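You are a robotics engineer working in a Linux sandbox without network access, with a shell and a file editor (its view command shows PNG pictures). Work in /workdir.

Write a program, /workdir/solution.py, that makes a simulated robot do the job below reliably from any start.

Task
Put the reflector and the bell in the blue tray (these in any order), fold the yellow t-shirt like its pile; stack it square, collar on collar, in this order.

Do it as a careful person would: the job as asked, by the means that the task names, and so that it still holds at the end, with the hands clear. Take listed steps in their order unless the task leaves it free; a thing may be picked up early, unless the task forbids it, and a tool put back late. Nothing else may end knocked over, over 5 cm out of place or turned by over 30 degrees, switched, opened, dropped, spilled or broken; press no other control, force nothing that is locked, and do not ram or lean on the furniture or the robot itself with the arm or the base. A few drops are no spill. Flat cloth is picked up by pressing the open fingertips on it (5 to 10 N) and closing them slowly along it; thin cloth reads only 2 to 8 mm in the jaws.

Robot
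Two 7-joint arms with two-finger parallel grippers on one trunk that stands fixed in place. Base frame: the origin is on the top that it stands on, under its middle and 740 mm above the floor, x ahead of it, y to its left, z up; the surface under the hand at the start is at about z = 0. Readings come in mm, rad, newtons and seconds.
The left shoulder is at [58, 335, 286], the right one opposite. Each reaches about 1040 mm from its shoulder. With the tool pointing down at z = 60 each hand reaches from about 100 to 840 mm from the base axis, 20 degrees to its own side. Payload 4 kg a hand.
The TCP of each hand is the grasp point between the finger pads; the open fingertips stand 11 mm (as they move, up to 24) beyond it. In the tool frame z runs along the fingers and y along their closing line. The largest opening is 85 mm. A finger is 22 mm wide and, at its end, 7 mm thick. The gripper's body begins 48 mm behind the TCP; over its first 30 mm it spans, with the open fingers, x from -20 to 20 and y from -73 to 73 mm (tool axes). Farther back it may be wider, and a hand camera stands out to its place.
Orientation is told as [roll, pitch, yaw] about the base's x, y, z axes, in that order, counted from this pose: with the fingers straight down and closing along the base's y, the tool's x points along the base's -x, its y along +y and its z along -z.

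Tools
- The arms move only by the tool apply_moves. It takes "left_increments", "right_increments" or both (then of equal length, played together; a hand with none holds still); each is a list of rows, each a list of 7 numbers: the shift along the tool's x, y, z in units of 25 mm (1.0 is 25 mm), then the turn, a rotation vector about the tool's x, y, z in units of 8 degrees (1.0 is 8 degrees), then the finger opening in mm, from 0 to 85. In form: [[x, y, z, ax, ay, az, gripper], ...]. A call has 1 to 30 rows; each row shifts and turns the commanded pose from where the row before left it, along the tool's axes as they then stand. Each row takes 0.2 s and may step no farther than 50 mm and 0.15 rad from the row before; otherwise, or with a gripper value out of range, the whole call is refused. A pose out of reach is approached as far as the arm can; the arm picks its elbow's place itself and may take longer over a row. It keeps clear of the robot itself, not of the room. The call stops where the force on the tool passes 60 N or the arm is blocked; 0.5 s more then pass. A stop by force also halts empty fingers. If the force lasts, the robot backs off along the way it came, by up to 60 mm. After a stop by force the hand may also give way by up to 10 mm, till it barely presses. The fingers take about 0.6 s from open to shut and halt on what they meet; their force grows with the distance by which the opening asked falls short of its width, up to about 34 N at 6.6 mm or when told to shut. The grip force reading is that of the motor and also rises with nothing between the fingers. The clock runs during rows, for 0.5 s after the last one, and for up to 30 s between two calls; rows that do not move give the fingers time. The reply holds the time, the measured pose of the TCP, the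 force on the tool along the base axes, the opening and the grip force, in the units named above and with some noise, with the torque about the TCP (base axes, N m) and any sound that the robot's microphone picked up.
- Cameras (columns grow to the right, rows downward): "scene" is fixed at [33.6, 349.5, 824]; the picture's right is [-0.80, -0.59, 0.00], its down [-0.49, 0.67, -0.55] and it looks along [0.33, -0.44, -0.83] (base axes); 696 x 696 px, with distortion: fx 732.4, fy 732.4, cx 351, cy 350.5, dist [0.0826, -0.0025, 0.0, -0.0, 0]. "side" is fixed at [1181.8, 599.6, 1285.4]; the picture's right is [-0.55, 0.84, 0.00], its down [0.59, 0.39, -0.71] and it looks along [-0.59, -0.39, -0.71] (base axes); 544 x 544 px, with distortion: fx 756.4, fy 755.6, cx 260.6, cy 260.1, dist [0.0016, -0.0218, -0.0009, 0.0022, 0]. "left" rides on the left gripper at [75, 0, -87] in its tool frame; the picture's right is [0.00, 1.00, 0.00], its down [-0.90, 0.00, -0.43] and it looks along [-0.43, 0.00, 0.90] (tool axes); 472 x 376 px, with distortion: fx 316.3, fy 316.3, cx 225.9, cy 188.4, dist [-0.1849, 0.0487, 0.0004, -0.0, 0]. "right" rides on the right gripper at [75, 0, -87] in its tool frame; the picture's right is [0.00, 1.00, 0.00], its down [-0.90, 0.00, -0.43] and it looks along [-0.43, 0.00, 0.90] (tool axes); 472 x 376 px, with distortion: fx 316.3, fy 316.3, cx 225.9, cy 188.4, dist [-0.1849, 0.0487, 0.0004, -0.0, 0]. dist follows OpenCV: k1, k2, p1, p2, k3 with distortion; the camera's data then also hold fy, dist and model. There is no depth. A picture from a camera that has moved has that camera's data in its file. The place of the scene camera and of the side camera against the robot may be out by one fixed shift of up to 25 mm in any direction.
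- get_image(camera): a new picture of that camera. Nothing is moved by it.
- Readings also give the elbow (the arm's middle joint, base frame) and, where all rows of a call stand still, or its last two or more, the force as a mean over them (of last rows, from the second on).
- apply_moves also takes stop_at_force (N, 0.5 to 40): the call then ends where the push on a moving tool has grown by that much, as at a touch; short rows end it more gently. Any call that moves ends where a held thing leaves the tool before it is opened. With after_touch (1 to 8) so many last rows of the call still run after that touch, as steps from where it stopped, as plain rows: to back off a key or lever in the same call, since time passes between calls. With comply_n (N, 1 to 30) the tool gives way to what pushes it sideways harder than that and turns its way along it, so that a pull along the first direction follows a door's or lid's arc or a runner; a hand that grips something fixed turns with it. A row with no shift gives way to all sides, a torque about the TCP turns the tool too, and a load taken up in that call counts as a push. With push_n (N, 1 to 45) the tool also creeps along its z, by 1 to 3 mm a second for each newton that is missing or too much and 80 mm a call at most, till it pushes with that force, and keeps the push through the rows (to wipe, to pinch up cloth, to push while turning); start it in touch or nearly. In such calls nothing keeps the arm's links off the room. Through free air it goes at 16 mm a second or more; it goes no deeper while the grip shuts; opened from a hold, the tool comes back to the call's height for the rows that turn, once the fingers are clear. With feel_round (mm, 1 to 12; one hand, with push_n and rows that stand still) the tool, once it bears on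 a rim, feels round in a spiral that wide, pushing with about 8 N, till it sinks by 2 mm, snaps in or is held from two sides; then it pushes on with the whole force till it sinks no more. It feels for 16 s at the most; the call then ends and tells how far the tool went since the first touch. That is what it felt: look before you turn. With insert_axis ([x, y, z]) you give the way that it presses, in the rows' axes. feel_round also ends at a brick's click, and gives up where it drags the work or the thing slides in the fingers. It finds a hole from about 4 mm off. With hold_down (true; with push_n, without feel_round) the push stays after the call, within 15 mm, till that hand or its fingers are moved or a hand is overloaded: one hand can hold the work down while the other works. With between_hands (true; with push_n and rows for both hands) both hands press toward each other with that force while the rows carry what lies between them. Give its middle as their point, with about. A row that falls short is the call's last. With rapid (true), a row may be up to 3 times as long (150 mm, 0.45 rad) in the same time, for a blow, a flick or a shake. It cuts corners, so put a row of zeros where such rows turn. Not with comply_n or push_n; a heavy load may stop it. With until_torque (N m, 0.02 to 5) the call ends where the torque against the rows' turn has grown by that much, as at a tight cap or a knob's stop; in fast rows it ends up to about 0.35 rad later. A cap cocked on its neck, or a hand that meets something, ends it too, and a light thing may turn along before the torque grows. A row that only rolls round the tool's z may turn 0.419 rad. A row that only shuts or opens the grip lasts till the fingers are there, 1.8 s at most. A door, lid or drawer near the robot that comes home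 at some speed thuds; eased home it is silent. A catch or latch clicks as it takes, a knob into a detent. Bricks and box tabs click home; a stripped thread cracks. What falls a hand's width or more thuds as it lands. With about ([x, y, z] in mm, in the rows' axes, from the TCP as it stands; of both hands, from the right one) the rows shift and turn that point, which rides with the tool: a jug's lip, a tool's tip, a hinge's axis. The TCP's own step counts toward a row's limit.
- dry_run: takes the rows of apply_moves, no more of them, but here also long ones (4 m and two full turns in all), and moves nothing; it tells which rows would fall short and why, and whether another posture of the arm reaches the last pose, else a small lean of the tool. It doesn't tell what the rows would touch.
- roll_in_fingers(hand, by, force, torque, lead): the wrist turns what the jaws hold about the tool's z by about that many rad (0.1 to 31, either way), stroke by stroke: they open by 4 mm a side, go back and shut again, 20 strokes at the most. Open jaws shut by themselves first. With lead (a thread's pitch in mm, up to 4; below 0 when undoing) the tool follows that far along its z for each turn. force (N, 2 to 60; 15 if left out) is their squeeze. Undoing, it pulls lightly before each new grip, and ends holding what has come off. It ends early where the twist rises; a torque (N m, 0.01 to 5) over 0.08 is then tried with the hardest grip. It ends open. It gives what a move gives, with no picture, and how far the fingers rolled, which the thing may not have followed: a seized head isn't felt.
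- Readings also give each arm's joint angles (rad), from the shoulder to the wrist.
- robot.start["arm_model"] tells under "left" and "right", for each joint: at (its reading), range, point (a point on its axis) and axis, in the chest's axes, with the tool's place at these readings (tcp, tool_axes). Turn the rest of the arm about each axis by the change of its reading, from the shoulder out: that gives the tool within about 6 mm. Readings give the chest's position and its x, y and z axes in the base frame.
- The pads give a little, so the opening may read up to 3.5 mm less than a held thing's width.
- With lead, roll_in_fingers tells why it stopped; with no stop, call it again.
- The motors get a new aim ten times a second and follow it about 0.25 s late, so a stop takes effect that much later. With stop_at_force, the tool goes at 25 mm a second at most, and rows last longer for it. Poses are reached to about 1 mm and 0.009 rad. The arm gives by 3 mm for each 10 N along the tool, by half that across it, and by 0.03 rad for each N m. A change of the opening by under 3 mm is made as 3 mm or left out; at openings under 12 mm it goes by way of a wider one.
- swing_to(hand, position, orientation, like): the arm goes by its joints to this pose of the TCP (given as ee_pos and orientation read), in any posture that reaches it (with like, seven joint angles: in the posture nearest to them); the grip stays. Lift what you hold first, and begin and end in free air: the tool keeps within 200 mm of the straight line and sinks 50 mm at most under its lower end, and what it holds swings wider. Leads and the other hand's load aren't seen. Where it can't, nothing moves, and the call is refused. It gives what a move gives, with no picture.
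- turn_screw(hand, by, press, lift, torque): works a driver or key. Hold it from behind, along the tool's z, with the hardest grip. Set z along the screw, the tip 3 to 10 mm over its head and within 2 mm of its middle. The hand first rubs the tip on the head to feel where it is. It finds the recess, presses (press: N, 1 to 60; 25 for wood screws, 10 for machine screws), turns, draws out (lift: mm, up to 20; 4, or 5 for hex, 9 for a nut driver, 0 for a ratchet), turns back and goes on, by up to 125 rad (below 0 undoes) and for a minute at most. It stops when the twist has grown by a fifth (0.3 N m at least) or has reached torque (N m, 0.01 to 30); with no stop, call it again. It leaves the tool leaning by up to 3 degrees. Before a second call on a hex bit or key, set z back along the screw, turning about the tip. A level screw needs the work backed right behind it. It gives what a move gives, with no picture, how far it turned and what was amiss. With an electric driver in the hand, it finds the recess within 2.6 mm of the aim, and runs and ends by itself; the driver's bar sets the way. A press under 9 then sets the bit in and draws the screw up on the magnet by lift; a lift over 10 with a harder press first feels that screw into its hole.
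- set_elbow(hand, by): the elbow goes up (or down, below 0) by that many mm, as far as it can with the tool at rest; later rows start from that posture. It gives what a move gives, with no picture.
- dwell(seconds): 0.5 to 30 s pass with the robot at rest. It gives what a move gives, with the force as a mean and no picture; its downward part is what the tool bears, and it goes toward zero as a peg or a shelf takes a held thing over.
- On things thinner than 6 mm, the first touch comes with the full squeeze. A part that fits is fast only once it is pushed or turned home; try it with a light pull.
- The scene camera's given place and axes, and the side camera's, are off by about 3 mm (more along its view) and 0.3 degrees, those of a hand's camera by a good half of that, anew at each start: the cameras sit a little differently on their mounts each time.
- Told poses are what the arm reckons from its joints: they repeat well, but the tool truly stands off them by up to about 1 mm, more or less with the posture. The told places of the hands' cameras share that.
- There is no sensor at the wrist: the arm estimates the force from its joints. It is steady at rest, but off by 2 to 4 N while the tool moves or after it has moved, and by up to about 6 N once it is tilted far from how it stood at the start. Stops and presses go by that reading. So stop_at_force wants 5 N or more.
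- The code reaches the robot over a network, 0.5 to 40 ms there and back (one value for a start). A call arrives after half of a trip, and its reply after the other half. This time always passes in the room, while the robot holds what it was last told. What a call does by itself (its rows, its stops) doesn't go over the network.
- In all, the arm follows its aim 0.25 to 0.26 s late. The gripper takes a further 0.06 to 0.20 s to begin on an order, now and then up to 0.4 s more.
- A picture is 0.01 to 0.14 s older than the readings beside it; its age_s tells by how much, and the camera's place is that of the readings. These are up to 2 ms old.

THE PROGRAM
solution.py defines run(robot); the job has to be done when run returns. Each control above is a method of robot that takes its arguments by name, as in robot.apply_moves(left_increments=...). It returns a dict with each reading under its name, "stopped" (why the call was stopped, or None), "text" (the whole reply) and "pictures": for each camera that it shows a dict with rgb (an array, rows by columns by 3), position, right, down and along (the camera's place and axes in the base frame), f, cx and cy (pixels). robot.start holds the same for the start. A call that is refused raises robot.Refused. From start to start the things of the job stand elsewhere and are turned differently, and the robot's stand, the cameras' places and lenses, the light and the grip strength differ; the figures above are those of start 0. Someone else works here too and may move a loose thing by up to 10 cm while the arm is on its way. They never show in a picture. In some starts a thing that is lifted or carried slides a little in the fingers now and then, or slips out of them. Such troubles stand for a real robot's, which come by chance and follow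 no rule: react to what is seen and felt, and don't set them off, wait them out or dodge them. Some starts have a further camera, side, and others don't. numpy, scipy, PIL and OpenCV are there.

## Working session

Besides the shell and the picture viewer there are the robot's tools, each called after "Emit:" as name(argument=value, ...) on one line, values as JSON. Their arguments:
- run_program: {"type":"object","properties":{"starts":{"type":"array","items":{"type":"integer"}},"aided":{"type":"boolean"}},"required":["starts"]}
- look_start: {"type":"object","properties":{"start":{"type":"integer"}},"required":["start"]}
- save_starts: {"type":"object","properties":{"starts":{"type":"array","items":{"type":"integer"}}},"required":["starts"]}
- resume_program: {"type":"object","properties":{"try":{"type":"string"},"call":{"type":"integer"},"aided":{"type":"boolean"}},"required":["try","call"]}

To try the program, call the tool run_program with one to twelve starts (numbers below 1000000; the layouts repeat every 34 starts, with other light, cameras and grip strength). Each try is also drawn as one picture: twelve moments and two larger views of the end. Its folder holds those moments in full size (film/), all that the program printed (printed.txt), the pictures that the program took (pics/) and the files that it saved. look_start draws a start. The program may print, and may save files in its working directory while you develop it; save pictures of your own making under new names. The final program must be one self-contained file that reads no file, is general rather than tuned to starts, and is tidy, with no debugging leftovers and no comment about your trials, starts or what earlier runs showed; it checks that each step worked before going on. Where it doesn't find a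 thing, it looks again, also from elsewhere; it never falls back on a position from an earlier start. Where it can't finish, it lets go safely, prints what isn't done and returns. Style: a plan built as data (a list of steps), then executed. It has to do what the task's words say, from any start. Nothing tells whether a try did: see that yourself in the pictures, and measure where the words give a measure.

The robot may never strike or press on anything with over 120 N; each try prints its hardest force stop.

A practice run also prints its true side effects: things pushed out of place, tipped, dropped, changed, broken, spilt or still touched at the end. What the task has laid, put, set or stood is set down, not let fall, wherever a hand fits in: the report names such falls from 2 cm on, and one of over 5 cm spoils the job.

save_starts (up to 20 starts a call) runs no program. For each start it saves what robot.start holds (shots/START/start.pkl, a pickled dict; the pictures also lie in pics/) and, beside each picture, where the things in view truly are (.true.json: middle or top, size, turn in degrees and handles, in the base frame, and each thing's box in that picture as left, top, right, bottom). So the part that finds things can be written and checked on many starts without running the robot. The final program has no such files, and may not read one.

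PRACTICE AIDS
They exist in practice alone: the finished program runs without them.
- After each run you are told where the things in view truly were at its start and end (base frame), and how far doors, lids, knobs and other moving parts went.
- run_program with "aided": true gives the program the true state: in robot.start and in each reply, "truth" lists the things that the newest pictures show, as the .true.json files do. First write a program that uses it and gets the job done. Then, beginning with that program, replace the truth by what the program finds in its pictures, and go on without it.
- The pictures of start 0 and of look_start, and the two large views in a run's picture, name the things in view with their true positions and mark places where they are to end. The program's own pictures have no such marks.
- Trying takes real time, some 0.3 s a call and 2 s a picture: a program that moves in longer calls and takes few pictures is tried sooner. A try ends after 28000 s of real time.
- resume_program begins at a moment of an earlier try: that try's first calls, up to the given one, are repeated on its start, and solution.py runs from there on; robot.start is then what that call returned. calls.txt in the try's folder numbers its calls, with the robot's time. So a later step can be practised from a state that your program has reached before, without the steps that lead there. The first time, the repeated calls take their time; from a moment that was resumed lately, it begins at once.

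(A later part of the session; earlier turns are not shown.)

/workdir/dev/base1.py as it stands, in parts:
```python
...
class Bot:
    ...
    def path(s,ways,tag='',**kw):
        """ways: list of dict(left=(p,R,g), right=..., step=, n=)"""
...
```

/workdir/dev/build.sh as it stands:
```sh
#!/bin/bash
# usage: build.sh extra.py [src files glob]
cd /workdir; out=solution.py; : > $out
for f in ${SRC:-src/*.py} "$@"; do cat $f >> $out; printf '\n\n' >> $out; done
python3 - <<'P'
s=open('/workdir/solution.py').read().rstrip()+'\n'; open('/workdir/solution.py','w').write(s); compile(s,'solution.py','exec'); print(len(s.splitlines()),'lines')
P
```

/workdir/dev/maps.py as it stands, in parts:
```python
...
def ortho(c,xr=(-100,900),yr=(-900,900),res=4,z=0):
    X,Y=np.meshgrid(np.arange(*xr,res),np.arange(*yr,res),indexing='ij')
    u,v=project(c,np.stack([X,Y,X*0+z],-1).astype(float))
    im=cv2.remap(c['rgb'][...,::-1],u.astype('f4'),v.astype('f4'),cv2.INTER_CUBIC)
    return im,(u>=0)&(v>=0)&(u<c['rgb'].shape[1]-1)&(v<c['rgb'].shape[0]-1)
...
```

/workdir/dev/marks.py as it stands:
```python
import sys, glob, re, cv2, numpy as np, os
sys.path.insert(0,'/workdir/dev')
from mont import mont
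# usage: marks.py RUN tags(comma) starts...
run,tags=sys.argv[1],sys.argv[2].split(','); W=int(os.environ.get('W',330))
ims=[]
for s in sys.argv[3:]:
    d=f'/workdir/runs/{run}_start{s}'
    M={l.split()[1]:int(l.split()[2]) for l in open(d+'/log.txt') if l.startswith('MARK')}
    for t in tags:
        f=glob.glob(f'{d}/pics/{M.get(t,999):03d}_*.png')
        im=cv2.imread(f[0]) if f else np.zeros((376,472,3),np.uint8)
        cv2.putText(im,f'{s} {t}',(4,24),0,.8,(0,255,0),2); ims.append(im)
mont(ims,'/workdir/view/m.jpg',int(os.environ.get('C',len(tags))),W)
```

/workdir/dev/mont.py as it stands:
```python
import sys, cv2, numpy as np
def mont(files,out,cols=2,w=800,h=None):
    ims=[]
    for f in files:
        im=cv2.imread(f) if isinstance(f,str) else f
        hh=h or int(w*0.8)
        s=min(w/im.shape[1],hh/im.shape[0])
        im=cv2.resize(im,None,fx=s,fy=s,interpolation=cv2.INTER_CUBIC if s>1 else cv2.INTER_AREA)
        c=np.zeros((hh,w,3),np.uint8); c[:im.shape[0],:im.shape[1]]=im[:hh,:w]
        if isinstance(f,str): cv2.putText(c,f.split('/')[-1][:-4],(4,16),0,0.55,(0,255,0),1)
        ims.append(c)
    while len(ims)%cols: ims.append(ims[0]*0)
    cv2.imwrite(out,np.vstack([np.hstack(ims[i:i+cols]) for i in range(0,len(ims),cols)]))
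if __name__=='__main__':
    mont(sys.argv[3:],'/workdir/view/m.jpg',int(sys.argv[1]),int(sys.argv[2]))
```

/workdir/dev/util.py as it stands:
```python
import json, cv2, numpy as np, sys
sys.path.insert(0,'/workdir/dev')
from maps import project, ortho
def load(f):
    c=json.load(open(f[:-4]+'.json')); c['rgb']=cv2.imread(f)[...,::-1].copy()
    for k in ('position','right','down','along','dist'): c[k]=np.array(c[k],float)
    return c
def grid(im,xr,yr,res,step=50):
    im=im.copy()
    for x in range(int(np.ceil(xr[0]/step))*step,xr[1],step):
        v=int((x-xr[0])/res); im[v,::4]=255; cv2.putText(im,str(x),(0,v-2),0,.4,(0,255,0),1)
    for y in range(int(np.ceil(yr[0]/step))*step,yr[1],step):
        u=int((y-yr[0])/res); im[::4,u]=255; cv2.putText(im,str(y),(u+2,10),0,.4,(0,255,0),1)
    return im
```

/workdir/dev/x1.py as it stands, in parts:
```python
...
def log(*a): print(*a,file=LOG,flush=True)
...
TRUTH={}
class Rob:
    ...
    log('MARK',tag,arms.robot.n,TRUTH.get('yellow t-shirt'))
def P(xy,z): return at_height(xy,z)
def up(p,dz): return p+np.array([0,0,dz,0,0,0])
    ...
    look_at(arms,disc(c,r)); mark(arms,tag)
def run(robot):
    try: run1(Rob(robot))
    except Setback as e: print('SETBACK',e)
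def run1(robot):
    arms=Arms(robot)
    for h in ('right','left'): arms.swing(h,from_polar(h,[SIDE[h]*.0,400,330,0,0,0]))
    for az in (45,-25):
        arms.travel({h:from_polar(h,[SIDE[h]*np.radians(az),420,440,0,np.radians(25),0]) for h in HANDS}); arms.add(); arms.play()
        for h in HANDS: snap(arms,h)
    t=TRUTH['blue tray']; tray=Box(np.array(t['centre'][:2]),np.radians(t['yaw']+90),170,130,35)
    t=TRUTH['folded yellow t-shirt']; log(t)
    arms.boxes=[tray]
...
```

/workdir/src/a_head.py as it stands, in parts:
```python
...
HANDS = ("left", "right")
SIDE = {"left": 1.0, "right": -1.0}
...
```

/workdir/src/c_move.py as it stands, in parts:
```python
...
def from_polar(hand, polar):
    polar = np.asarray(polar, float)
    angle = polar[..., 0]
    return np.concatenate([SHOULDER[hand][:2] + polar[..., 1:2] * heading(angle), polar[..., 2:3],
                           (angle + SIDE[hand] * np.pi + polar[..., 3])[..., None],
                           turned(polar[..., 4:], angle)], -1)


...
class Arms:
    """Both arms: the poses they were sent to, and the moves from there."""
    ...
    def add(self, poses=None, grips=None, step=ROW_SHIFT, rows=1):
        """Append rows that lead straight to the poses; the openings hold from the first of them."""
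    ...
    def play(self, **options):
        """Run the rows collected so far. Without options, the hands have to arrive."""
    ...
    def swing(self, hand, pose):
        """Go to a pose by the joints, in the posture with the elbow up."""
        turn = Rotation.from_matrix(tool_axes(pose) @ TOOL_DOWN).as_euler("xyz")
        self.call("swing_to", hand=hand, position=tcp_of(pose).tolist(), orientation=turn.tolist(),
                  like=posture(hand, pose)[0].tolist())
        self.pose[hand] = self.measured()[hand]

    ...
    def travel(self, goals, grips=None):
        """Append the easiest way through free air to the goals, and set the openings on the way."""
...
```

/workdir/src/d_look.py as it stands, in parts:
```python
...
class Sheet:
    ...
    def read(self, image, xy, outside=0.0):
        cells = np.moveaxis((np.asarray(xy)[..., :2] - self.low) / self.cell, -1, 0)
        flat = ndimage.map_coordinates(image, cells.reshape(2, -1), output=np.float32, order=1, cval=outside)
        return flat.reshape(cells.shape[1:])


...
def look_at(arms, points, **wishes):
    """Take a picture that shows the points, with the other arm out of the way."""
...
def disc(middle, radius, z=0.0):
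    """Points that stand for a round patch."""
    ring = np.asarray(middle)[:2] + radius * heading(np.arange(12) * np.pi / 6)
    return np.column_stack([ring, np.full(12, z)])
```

View /workdir/view/m.jpg

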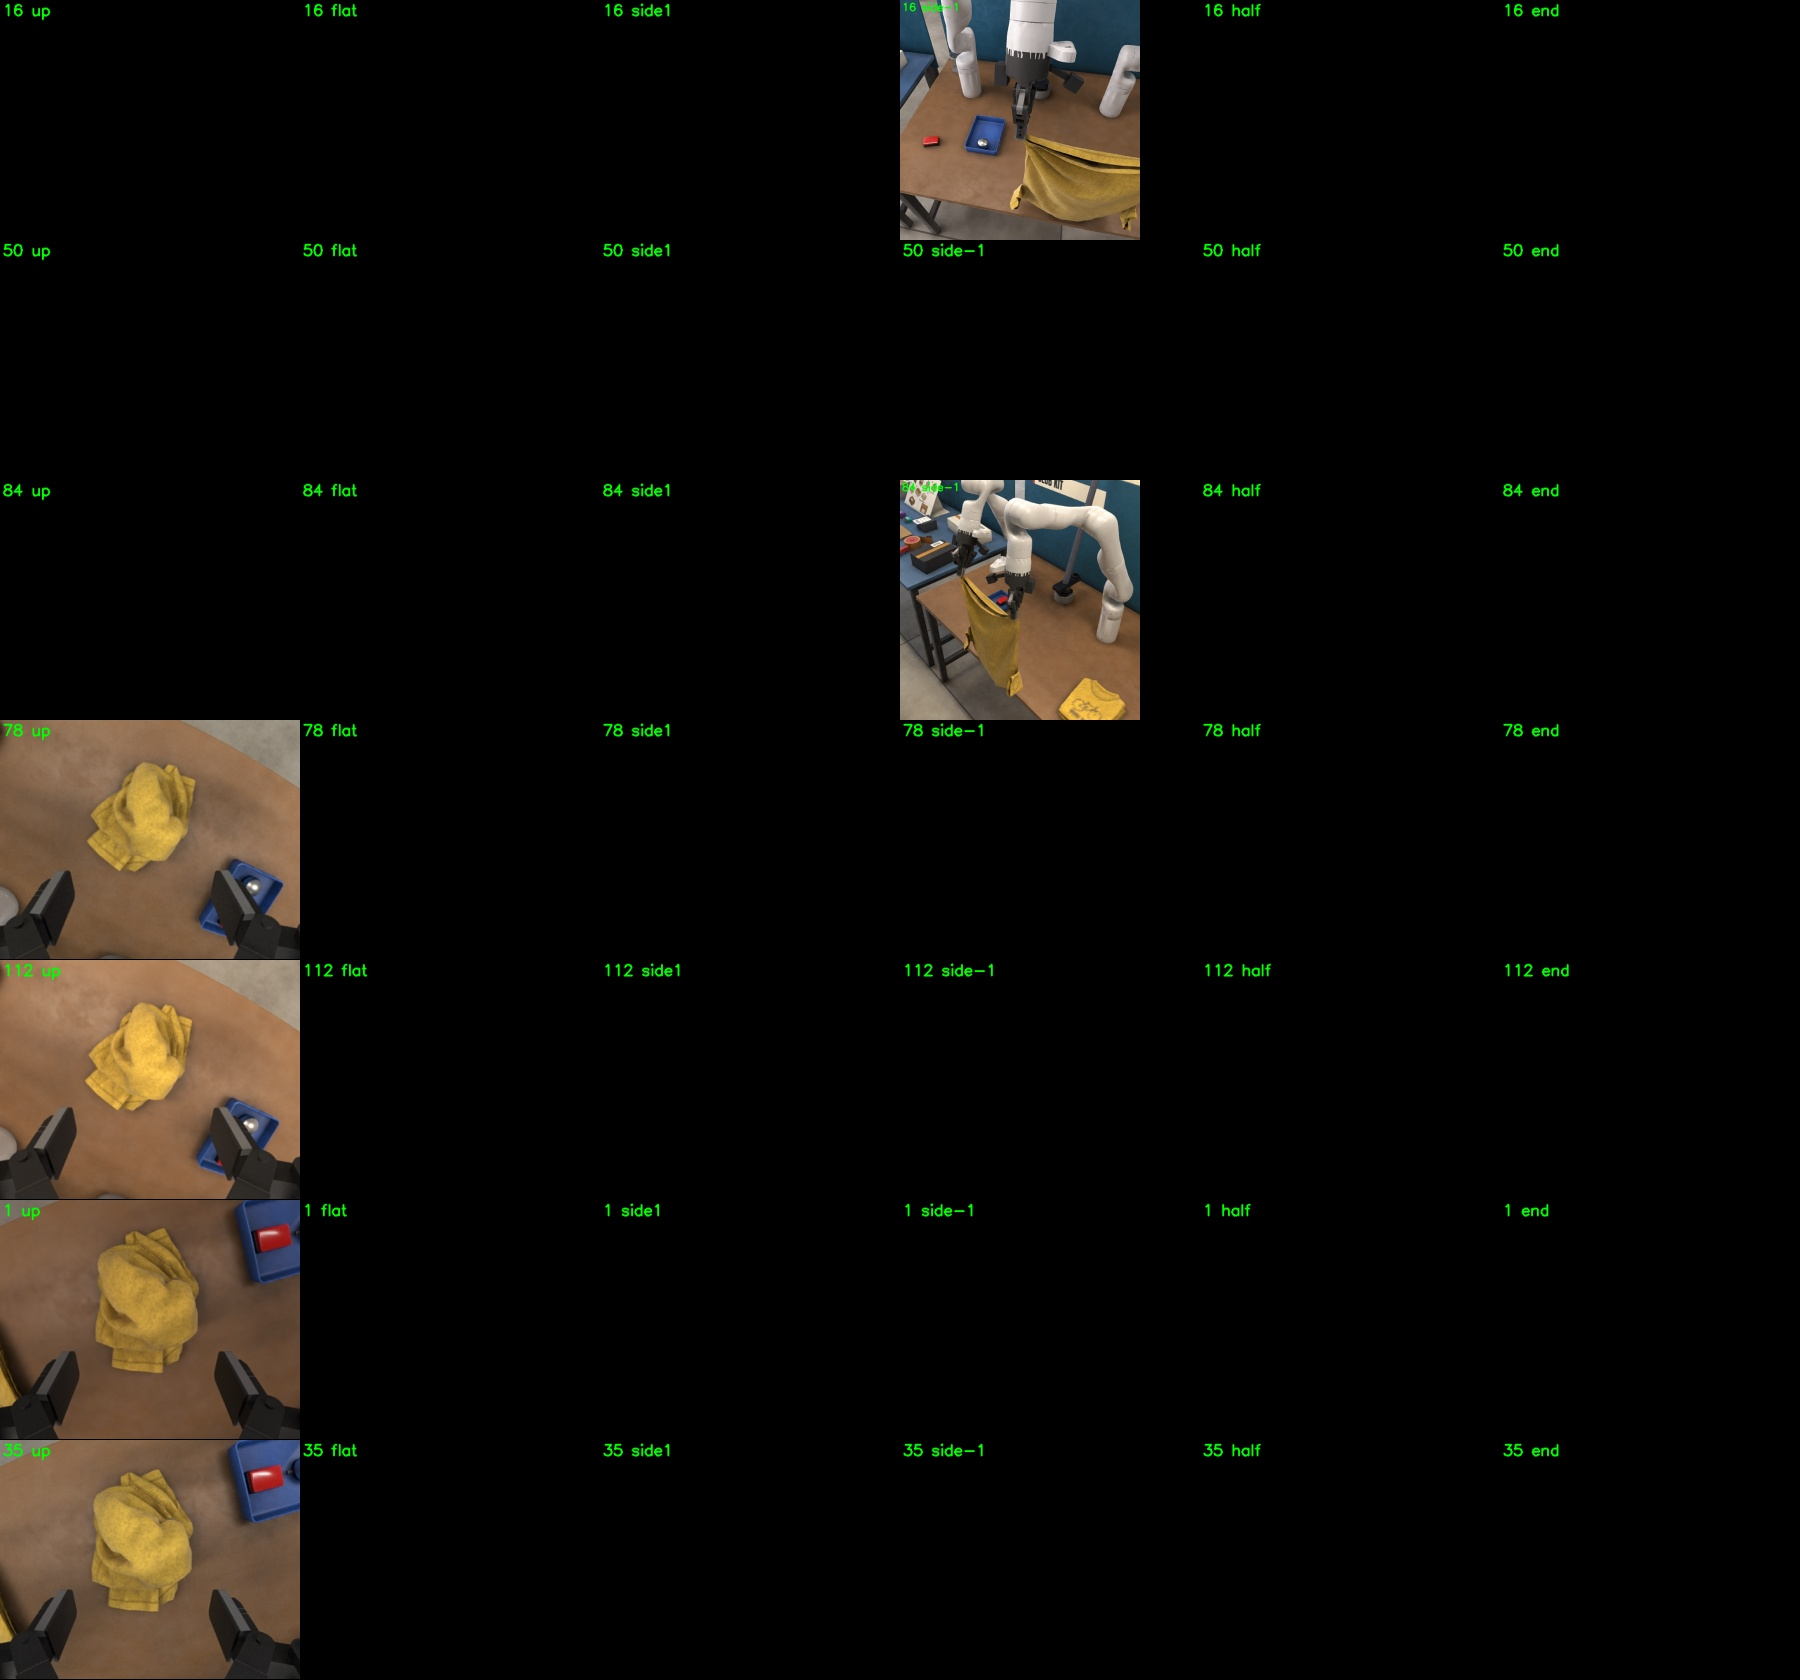

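```bash
cd /workdir; ls runs/008_start16/pics/*.png | xargs -n1 basename | tr '\n' ' '; python3 - <<'E'
s=open('dev/marks.py').read()
s=s.replace("    for t in tags:\n        f=glob.glob(f'{d}/pics/{M.get(t,999):03d}_*.png')","    calls=[l.split() for l in open(d+'/calls.txt') if l.split()]; pics=sorted(p for p in glob.glob(d+'/pics/*.png') if '/000_' not in p)\n    for t in tags:\n        n=sum(c[-1]=='get_image' for c in calls[:M[t]]) if t in M else 0\n        f=pics[n-1:n] if n else []")
open('dev/marks.py','w').write(s)
E
W=300 python3 dev/marks.py 008 up,flat,side1,side-1,half,end 16 50 84 78 112 35
```

```text
000_left.png 000_right.png 000_scene.png 000_side.png 006_left.png 007_right.png 010_left.png 011_right.png 013_right.png 021_right.png 029_right.png 036_side.png 042_left.png 048_side.png 052_right.png 059_right.png 066_right.png 073_right.png 080_side.png 084_left.png 
```

View /workdir/view/m.jpg

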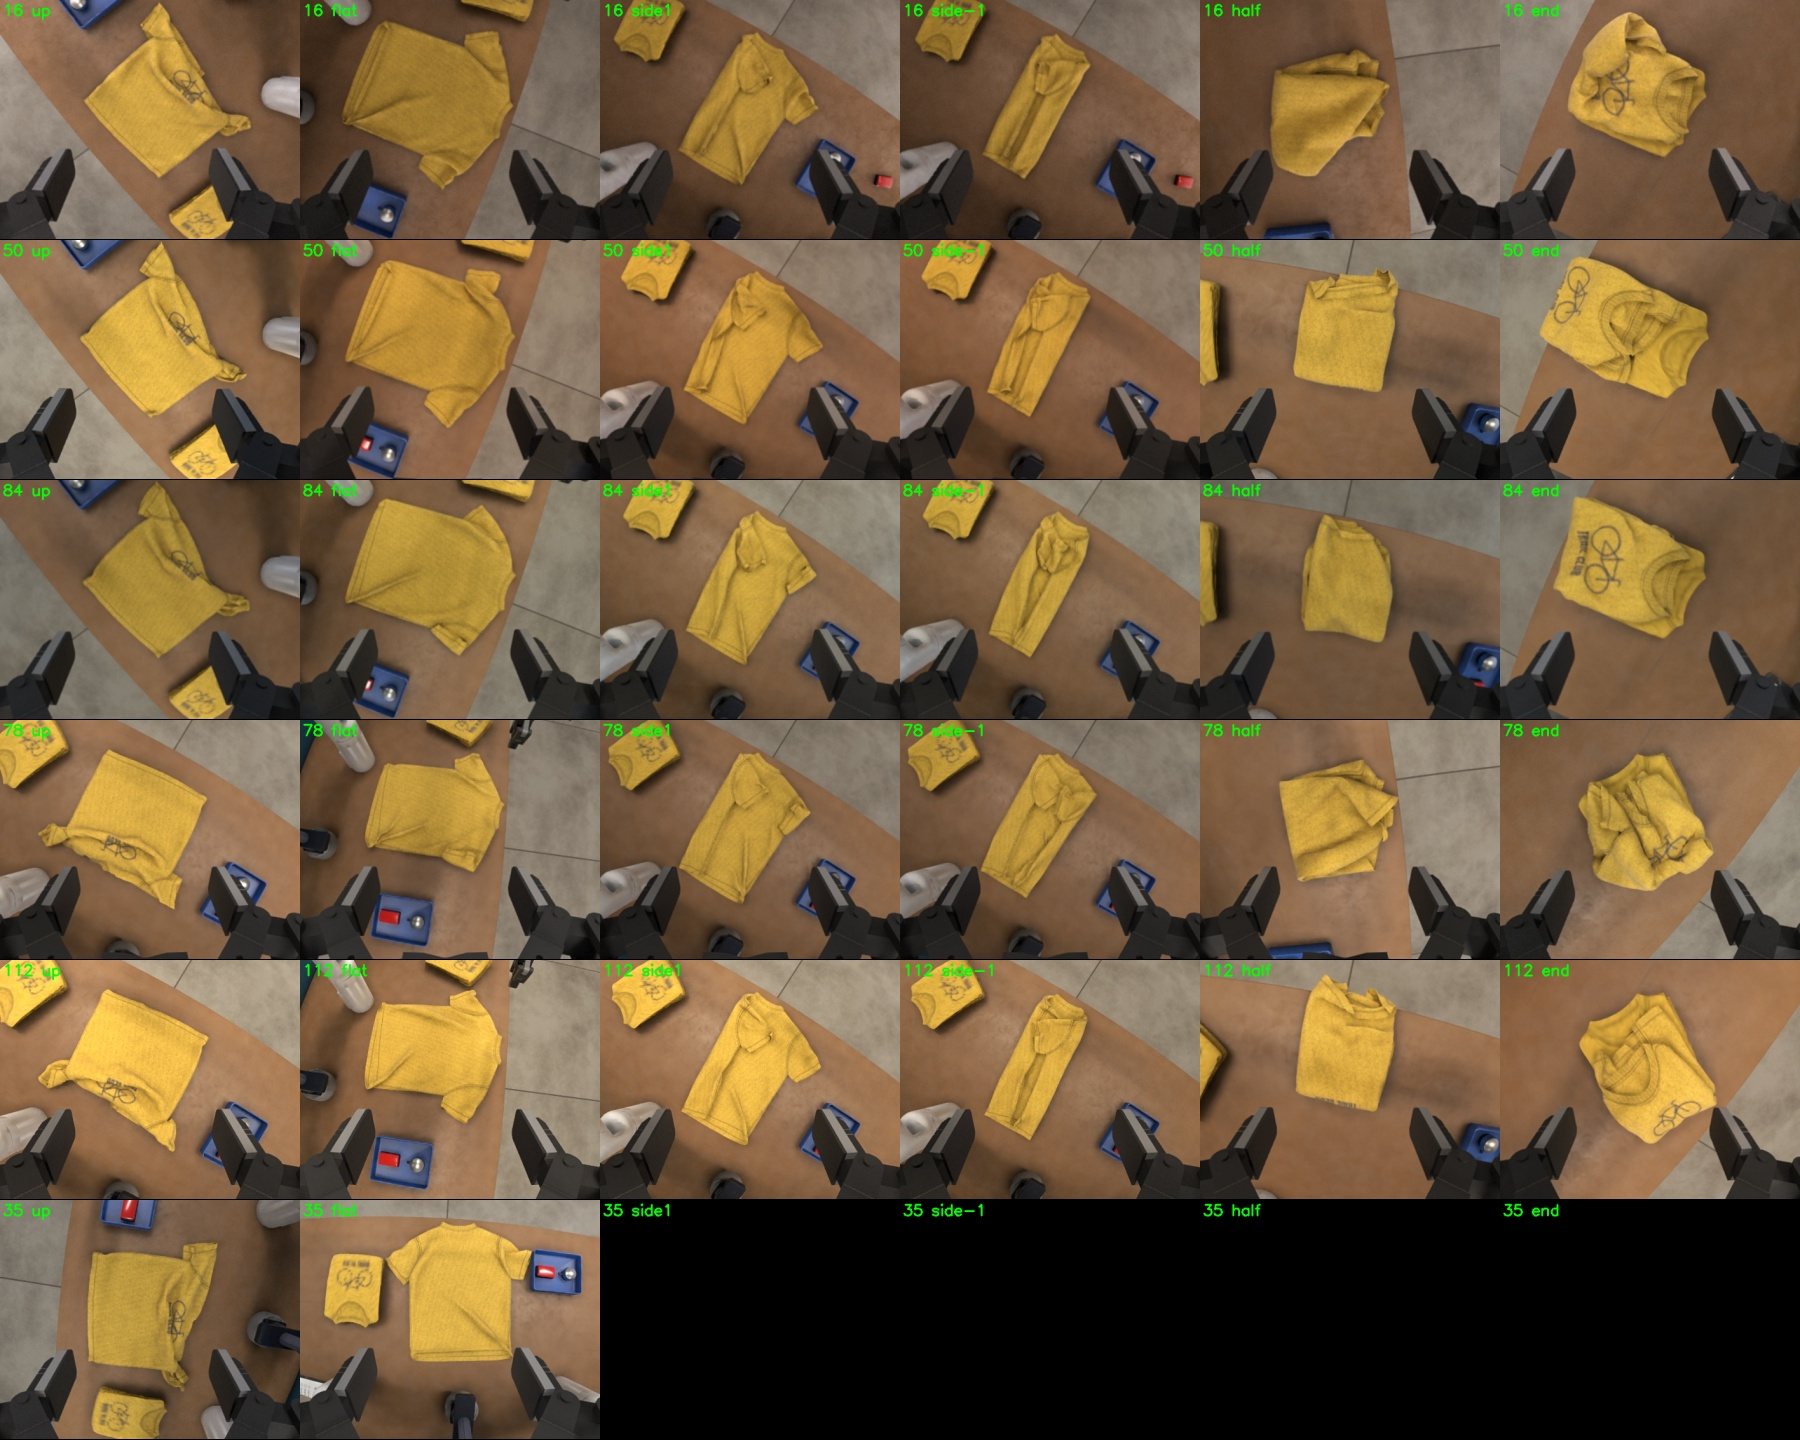

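```bash
cd /workdir; grep -h "^local" runs/008*/log.txt | sed 's/array//g'; grep -v MARK runs/008_start35/log.txt | tail -6 | cut -c1-260;  grep -v MARK runs/008_start1/log.txt | tail -5 | cut -c1-330; grep -v MARK runs/008_start50/log.txt | tail -17 | cut -c1-230;  W=450 python3 dev/marks.py 008 half,stack_mid,end 50 112 84
```

```text
local [([  -1., -155.]), ([  1., 155.]), ([327., 221.]), ([ 325., -195.])] [419.   0.]
local [([  -2., -153.]), ([  2., 153.]), ([335., 221.]), ([ 307., -225.])] [413.  -0.]
local [([  -9., -147.]), ([  9., 147.]), ([320., 222.]), ([ 309., -225.])] [413.   0.]
local [([  -2., -154.]), ([  2., 154.]), ([312., 220.]), ([ 331., -222.])] [419.  -0.]
local [([  -9., -147.]), ([  9., 147.]), ([344., 195.]), ([ 321., -241.])] [415.  -0.]
local [([  -0., -153.]), ([  0., 153.]), ([331., 225.]), ([ 341., -144.])] [412.   0.]
local [([  -6., -152.]), ([  6., 152.]), ([289., 203.]), ([ 343., -177.])] [416.  -0.]
apply_moves t 118.7 real 9 None [('l', [537.8, 287.9, 263.5], [-0.6, -2.2, 0.0], 40.9), ('r', [418.9, -41.8, 367.0], [-1.7, 0.1, 2.3], 85.2)] elb 10.0 19.0
apply_moves t 120.8 real 3 None [('l', [537.6, 287.9, 263.4], [-0.8, -2.1, -0.1], 40.9), ('r', [245.7, 70.0, 511.0], [-1.4, 0.0, 2.3], 85.2)] elb 10.0 24.0
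local [array([  -2., -154.]), array([  2., 154.]), array([312., 220.]), array([ 331., -222.])] [419.  -0.]
side1 cost [np.float64(2.5), np.float64(0.2)] {'left': [186.0, -7.0, -1.0], 'right': [-174.0, 0.0, -0.0]}
apply_moves t 124.2 real 4 None [('l', [447.2, 253.9, 95.3], [0.4, -2.0, 1.2], 36.9), ('r', [142.5, 156.6, 93.9], [-1.7, 1.6, 1.5], 35.6)] elb 18.0 55.0
apply_moves t 134.2 real 90 stopped in row 7 (left hand): the held thing left the tool; the commanded pose is now the measured one [('l', [447.9, 251.6, 31.5], [-0.4, -2.4, 5.2], 32.9), ('r', [143.3, 156.6, 26.8], [-0.8, 2.2, 0.9], 22.0)] elb 17.0 55.0
side-1 cost [np.float64(0.8), np.float64(1.4)] {'left': [181.0, 0.0, -0.0], 'right': [-179.0, 0.0, -0.0]}
apply_moves t 146.2 real 4 None [('l', [161.2, -135.1, 97.3], [-0.9, 0.3, 0.3], 35.5), ('r', [493.4, -178.3, 95.0], [-0.4, 0.2, 2.3], 35.8)] elb 9.0 71.0
apply_moves t 173.2 real 301 None [('l', [160.3, -133.6, 26.3], [0.2, 0.2, 2.8], 2.6), ('r', [495.2, -176.3, 28.7], [0.4, 1.5, 8.8], 35.2)] elb 7.0 68.0
widths [2.6, 35.2]
apply_moves t 174.7 real 23 stopped in row 5 (right hand): the held thing left the tool; the commanded pose is now the measured one [('l', [159.5, -82.7, 69.8], [0.4, -0.2, -0.3], 2.6), ('r', [491.9, -79.3, 108.1], [0.1, -0.1, 1.8], 32.3)] elb 8.0 66.0
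apply_moves t 175.8 real 51 None [('l', [469.0, 252.3, 121.0], [-1.7, 0.1, 2.3], 30.1), ('r', [148.0, 123.8, 121.6], [-0.6, 0.1, 0.1], 30.4)] elb 13.0 4.0
apply_moves t 178.9 real 5 None [('l', [537.0, 288.4, 263.5], [0.3, 0.5, 1.2], 30.1), ('r', [296.0, 121.0, 512.0], [0.7, -1.3, 2.1], 84.8)] elb 9.0 6.0
half cost [np.float64(3.7)] {'left': [199.0, -35.0, -13.0], 'right': [-71.0, 0.0, 0.0]}
apply_moves t 182.5 real 4 None [('l', [164.7, 240.2, 96.1], [0.0, -0.4, 0.4], 45.2), ('r', [163.8, 96.3, 98.4], [-0.3, -0.6, 1.9], 44.8)] elb 9.0 47.0
apply_moves t 183.9 real 7 None [('l', [167.9, 241.3, 27.6], [1.2, -0.6, 3.0], 45.2), ('r', [163.5, 97.1, 27.8], [-0.3, 0.1, 2.6], 44.8)] elb 1.0 42.0
apply_moves t 193.2 real 124 None [('l', [166.2, 239.7, 27.3], [0.8, -2.8, 8.6], 3.2), ('r', [164.0, 99.3, 27.7], [-0.1, 2.2, 7.6], 4.9)] elb 2.0 43.0
widths [3.2, 4.9]
apply_moves t 198.1 real 53 None [('l', [569.6, 273.0, 128.2], [-0.2, -0.9, 1.7], 30.1), ('r', [574.2, 122.5, 126.2], [0.2, 0.8, 1.7], 30.1)] elb 19.0 41.0
apply_moves t 201.6 real 6 None [('l', [477.1, 191.3, 301.7], [-0.5, 0.9, 1.2], 85.1), ('r', [511.0, -168.8, 260.3], [-1.8, 1.8, 1.6], 30.1)] elb 9.0 2.0
stack cost [np.float64(0.1), np.float64(10.3)] {'left': [94.0, -1.0, 7.0]}
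apply_moves t 205.7 real 5 None [('l', [415.4, 184.9, 103.8], [-0.3, 0.9, 0.6], 50.4), ('r', [511.3, -168.3, 260.3], [-1.7, 1.7, 1.6], 30.1)] elb 19.0 2.0
apply_moves t 207.1 real 12 None [('l', [418.1, 183.7, 37.3], [-1.8, -0.3, 2.6], 50.4), ('r', [511.3, -168.3, 260.2], [-1.6, 1.7, 1.9], 30.1)] elb 16.0 2.0
apply_moves t 211.5 real 75 None [('l', [418.2, 184.2, 33.4], [-1.7, 0.3, 6.8], 10.1), ('r', [511.3, -168.3, 260.2], [-1.9, 1.6, 1.7], 30.1)] elb 17.0 2.0
widths [10.1]
apply_moves t 216.2 real 56 None [('l', [317.4, 525.7, 299.7], [-0.9, 0.1, 1.6], 9.5), ('r', [511.3, -168.2, 260.3], [-1.8, 1.8, 1.7], 30.1)] elb 8.0 2.0
apply_moves t 220.1 real 65 None [('l', [518.3, 545.8, 154.0], [-0.1, -0.4, -0.1], 29.5), ('r', [511.3, -168.3, 260.1], [-1.6, 1.8, 1.8], 30.1)] elb 13.0 2.0
apply_moves t 222.4 real 13 None [('l', [425.1, 541.0, 300.9], [-0.7, -0.4, 1.3], 85.1), ('r', [511.3, -168.3, 260.2], [-1.4, 1.9, 2.0], 30.1)] elb 8.0 2.0
```

View /workdir/view/m.jpg

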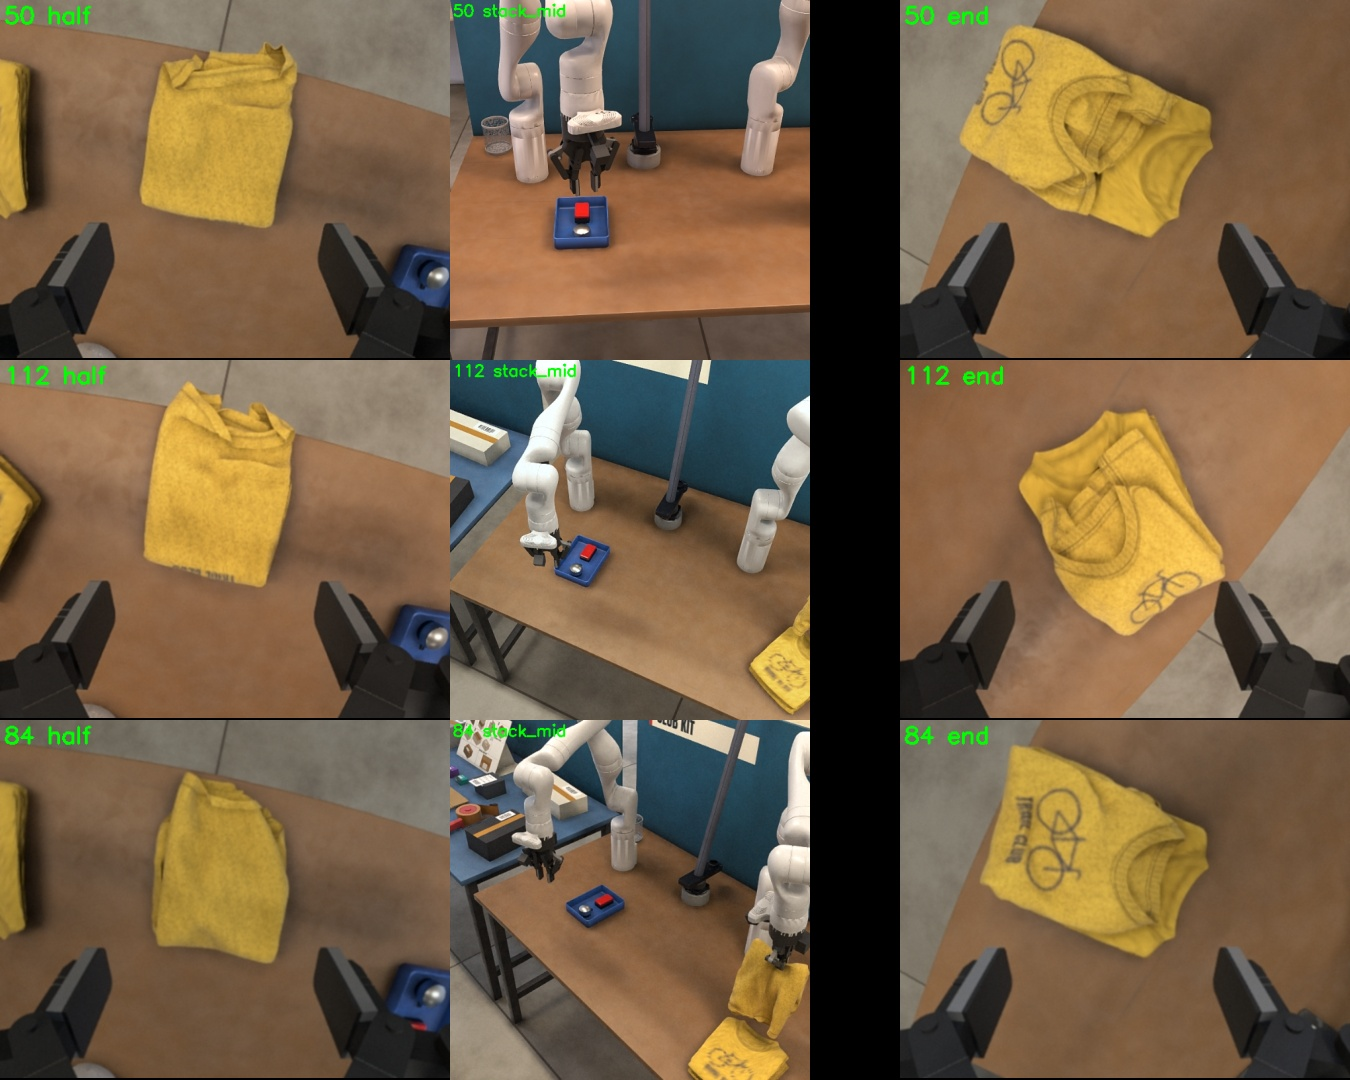

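```bash
cd /workdir; cat > dev/rect.py <<'E'
import sys, glob, cv2, numpy as np, os, ast
sys.path.insert(0,'/workdir/dev')
from util import load, grid, ortho
from mont import mont
def pic(run,s,t):
    d=f'/workdir/runs/{run}_start{s}'
    M={l.split()[1]:(int(l.split()[2]),l.split(None,3)[3]) for l in open(d+'/log.txt') if l.startswith('MARK')}
    calls=[l.split() for l in open(d+'/calls.txt') if l.split()]; pics=sorted(p for p in glob.glob(d+'/pics/*.png') if '/000_' not in p)
    if t not in M: return None,None
    n=sum(c[-1]=='get_image' for c in calls[:M[t][0]])
    return pics[n-1],ast.literal_eval(M[t][1])
if __name__=='__main__':
    run=sys.argv[1]; ims=[]; R=int(os.environ.get('R',290)); W=int(os.environ.get('W',580))
    for a in sys.argv[2:]:
        s,t,*z=a.split(':'); f,T=pic(run,s,t); z=float(z[0]) if z else 3
        if f is None: ims.append(np.zeros((W,W,3),np.uint8)); continue
        c=np.round(T['centre'][:2]).astype(int); xr=(c[0]-R,c[0]+R); yr=(c[1]-R,c[1]+R); res=2*R/W
        im=grid(ortho(load(f),xr,yr,res,z)[0],xr,yr,res)
        for p in T['own_corners']+[T['neck']]: cv2.circle(im,(int((p[1]-yr[0])/res),int((p[0]-xr[0])/res)),3,(0,0,255),-1)
        cv2.putText(im,a,(30,35),0,.7,(255,255,255),2); ims.append(im)
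    mont(ims,'/workdir/view/m.jpg',int(os.environ.get('C',3)),W,W)
E
python3 dev/rect.py 008 35:flat 50:flat 50:side1:6 50:side-1:8 50:half:20 50:up
```

```text
(no output)
```

View /workdir/view/m.jpg

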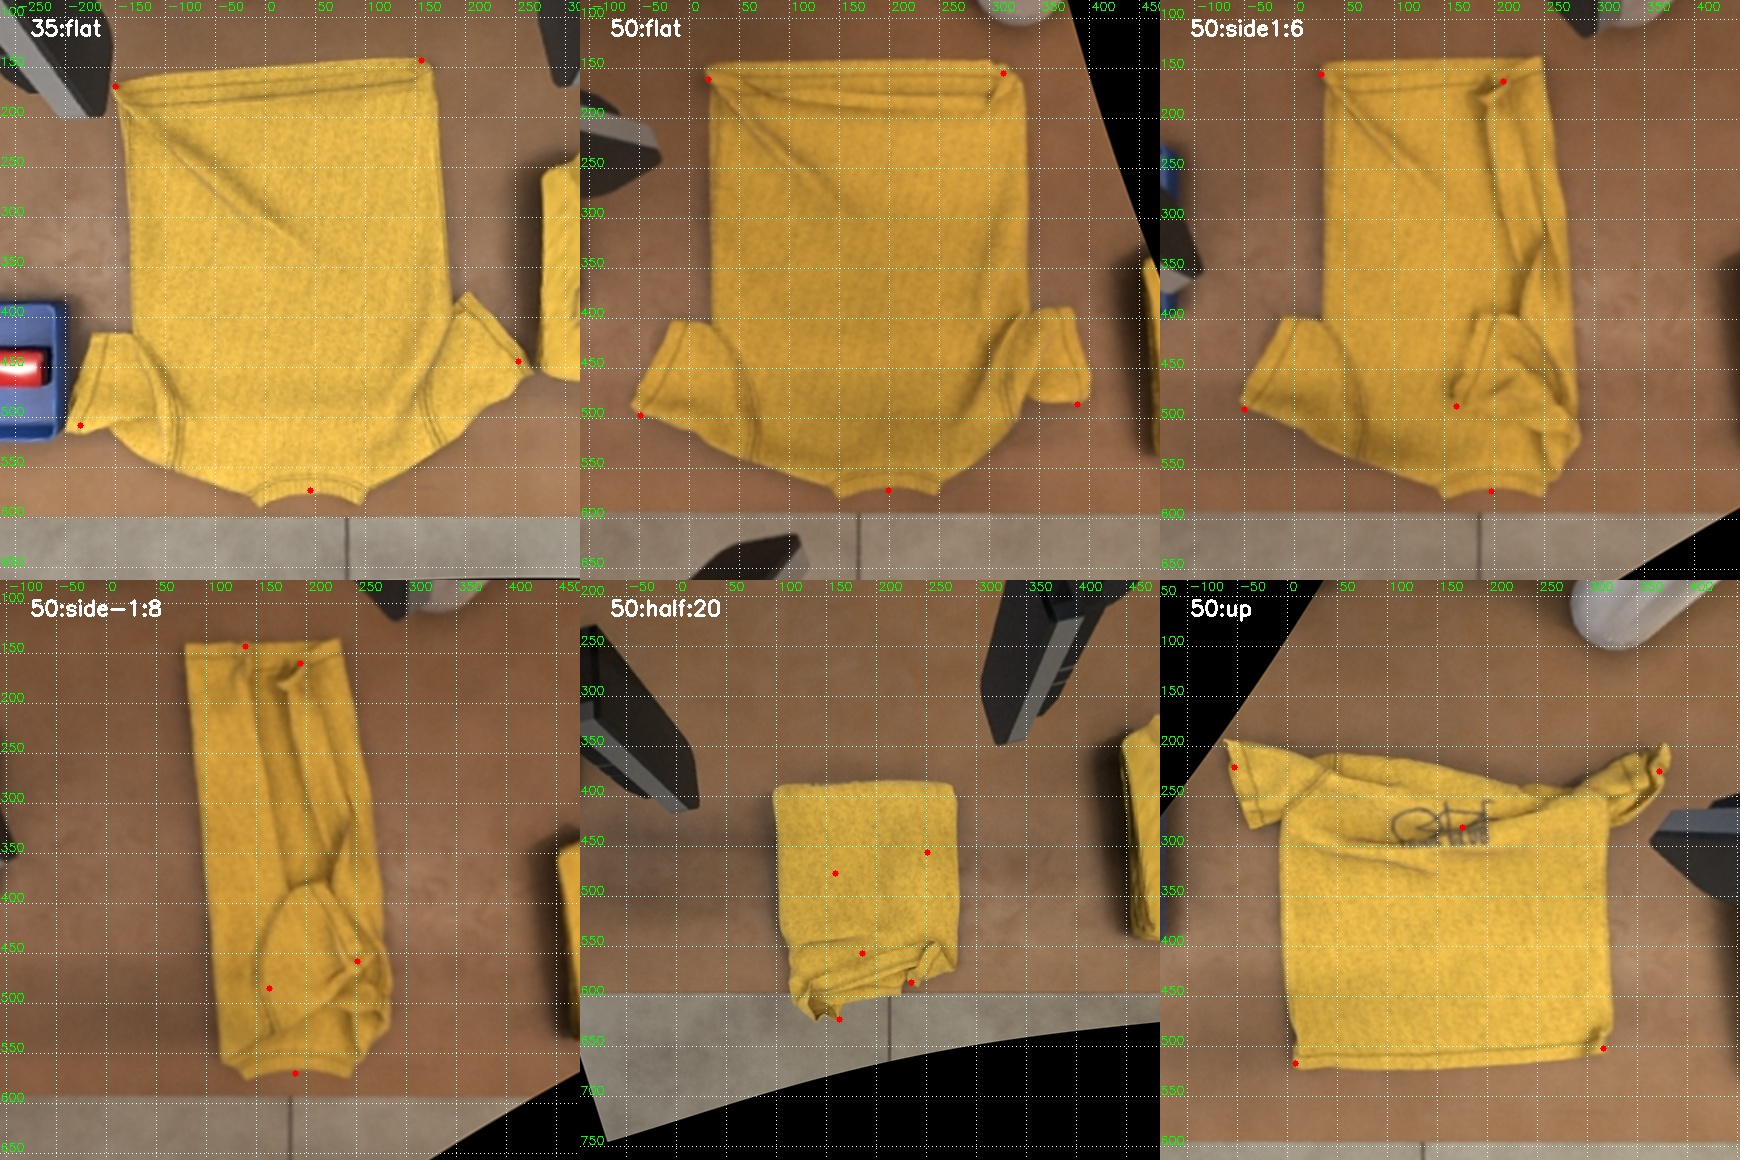

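```bash
cd /workdir; python3 - <<'E'
s=open('dev/x1.py').read()
head=s[:s.index('def P(xy,z)')]
head+='''_snap=snap; VIEWS=[]
def snap(arms,hand,*a,**k):
    v=_snap(arms,hand,*a,**k); VIEWS.append(v)
    pickle.dump(dict(v.__dict__,hand=hand,truth=dict(TRUTH)),open('v%03d.pkl'%len(VIEWS),'wb')); log('VIEW',len(VIEWS),hand); return v
'''
open('dev/hooks.py','w').write(head)
open('dev/x2.py','w').write('''
def run(robot):
    robot=Rob(robot); arms=Arms(robot)
    for h in ('right','left'): arms.swing(h,from_polar(h,[0,400,330,0,0,0]))
    for az in (50,5,-32):
        arms.travel({h:from_polar(h,[SIDE[h]*np.radians(az),440,450,0,np.radians(22),0]) for h in HANDS}); arms.add(); arms.play()
        for h in HANDS: snap(arms,h)
    for name,r,hands in (('reflector',70,HANDS),('bell',70,HANDS),('blue tray',130,HANDS),('folded yellow t-shirt',170,HANDS),('yellow t-shirt',170,HANDS)):
        if name in TRUTH: look_at(arms,disc(TRUTH[name]['centre'],r),hands=hands)
        else: print('no',name)
''')
E
dev/build.sh dev/hooks.py dev/x2.py; python3 dev/mock.py 11
```

```text
595 lines
cpu 0.5955278873443604
```

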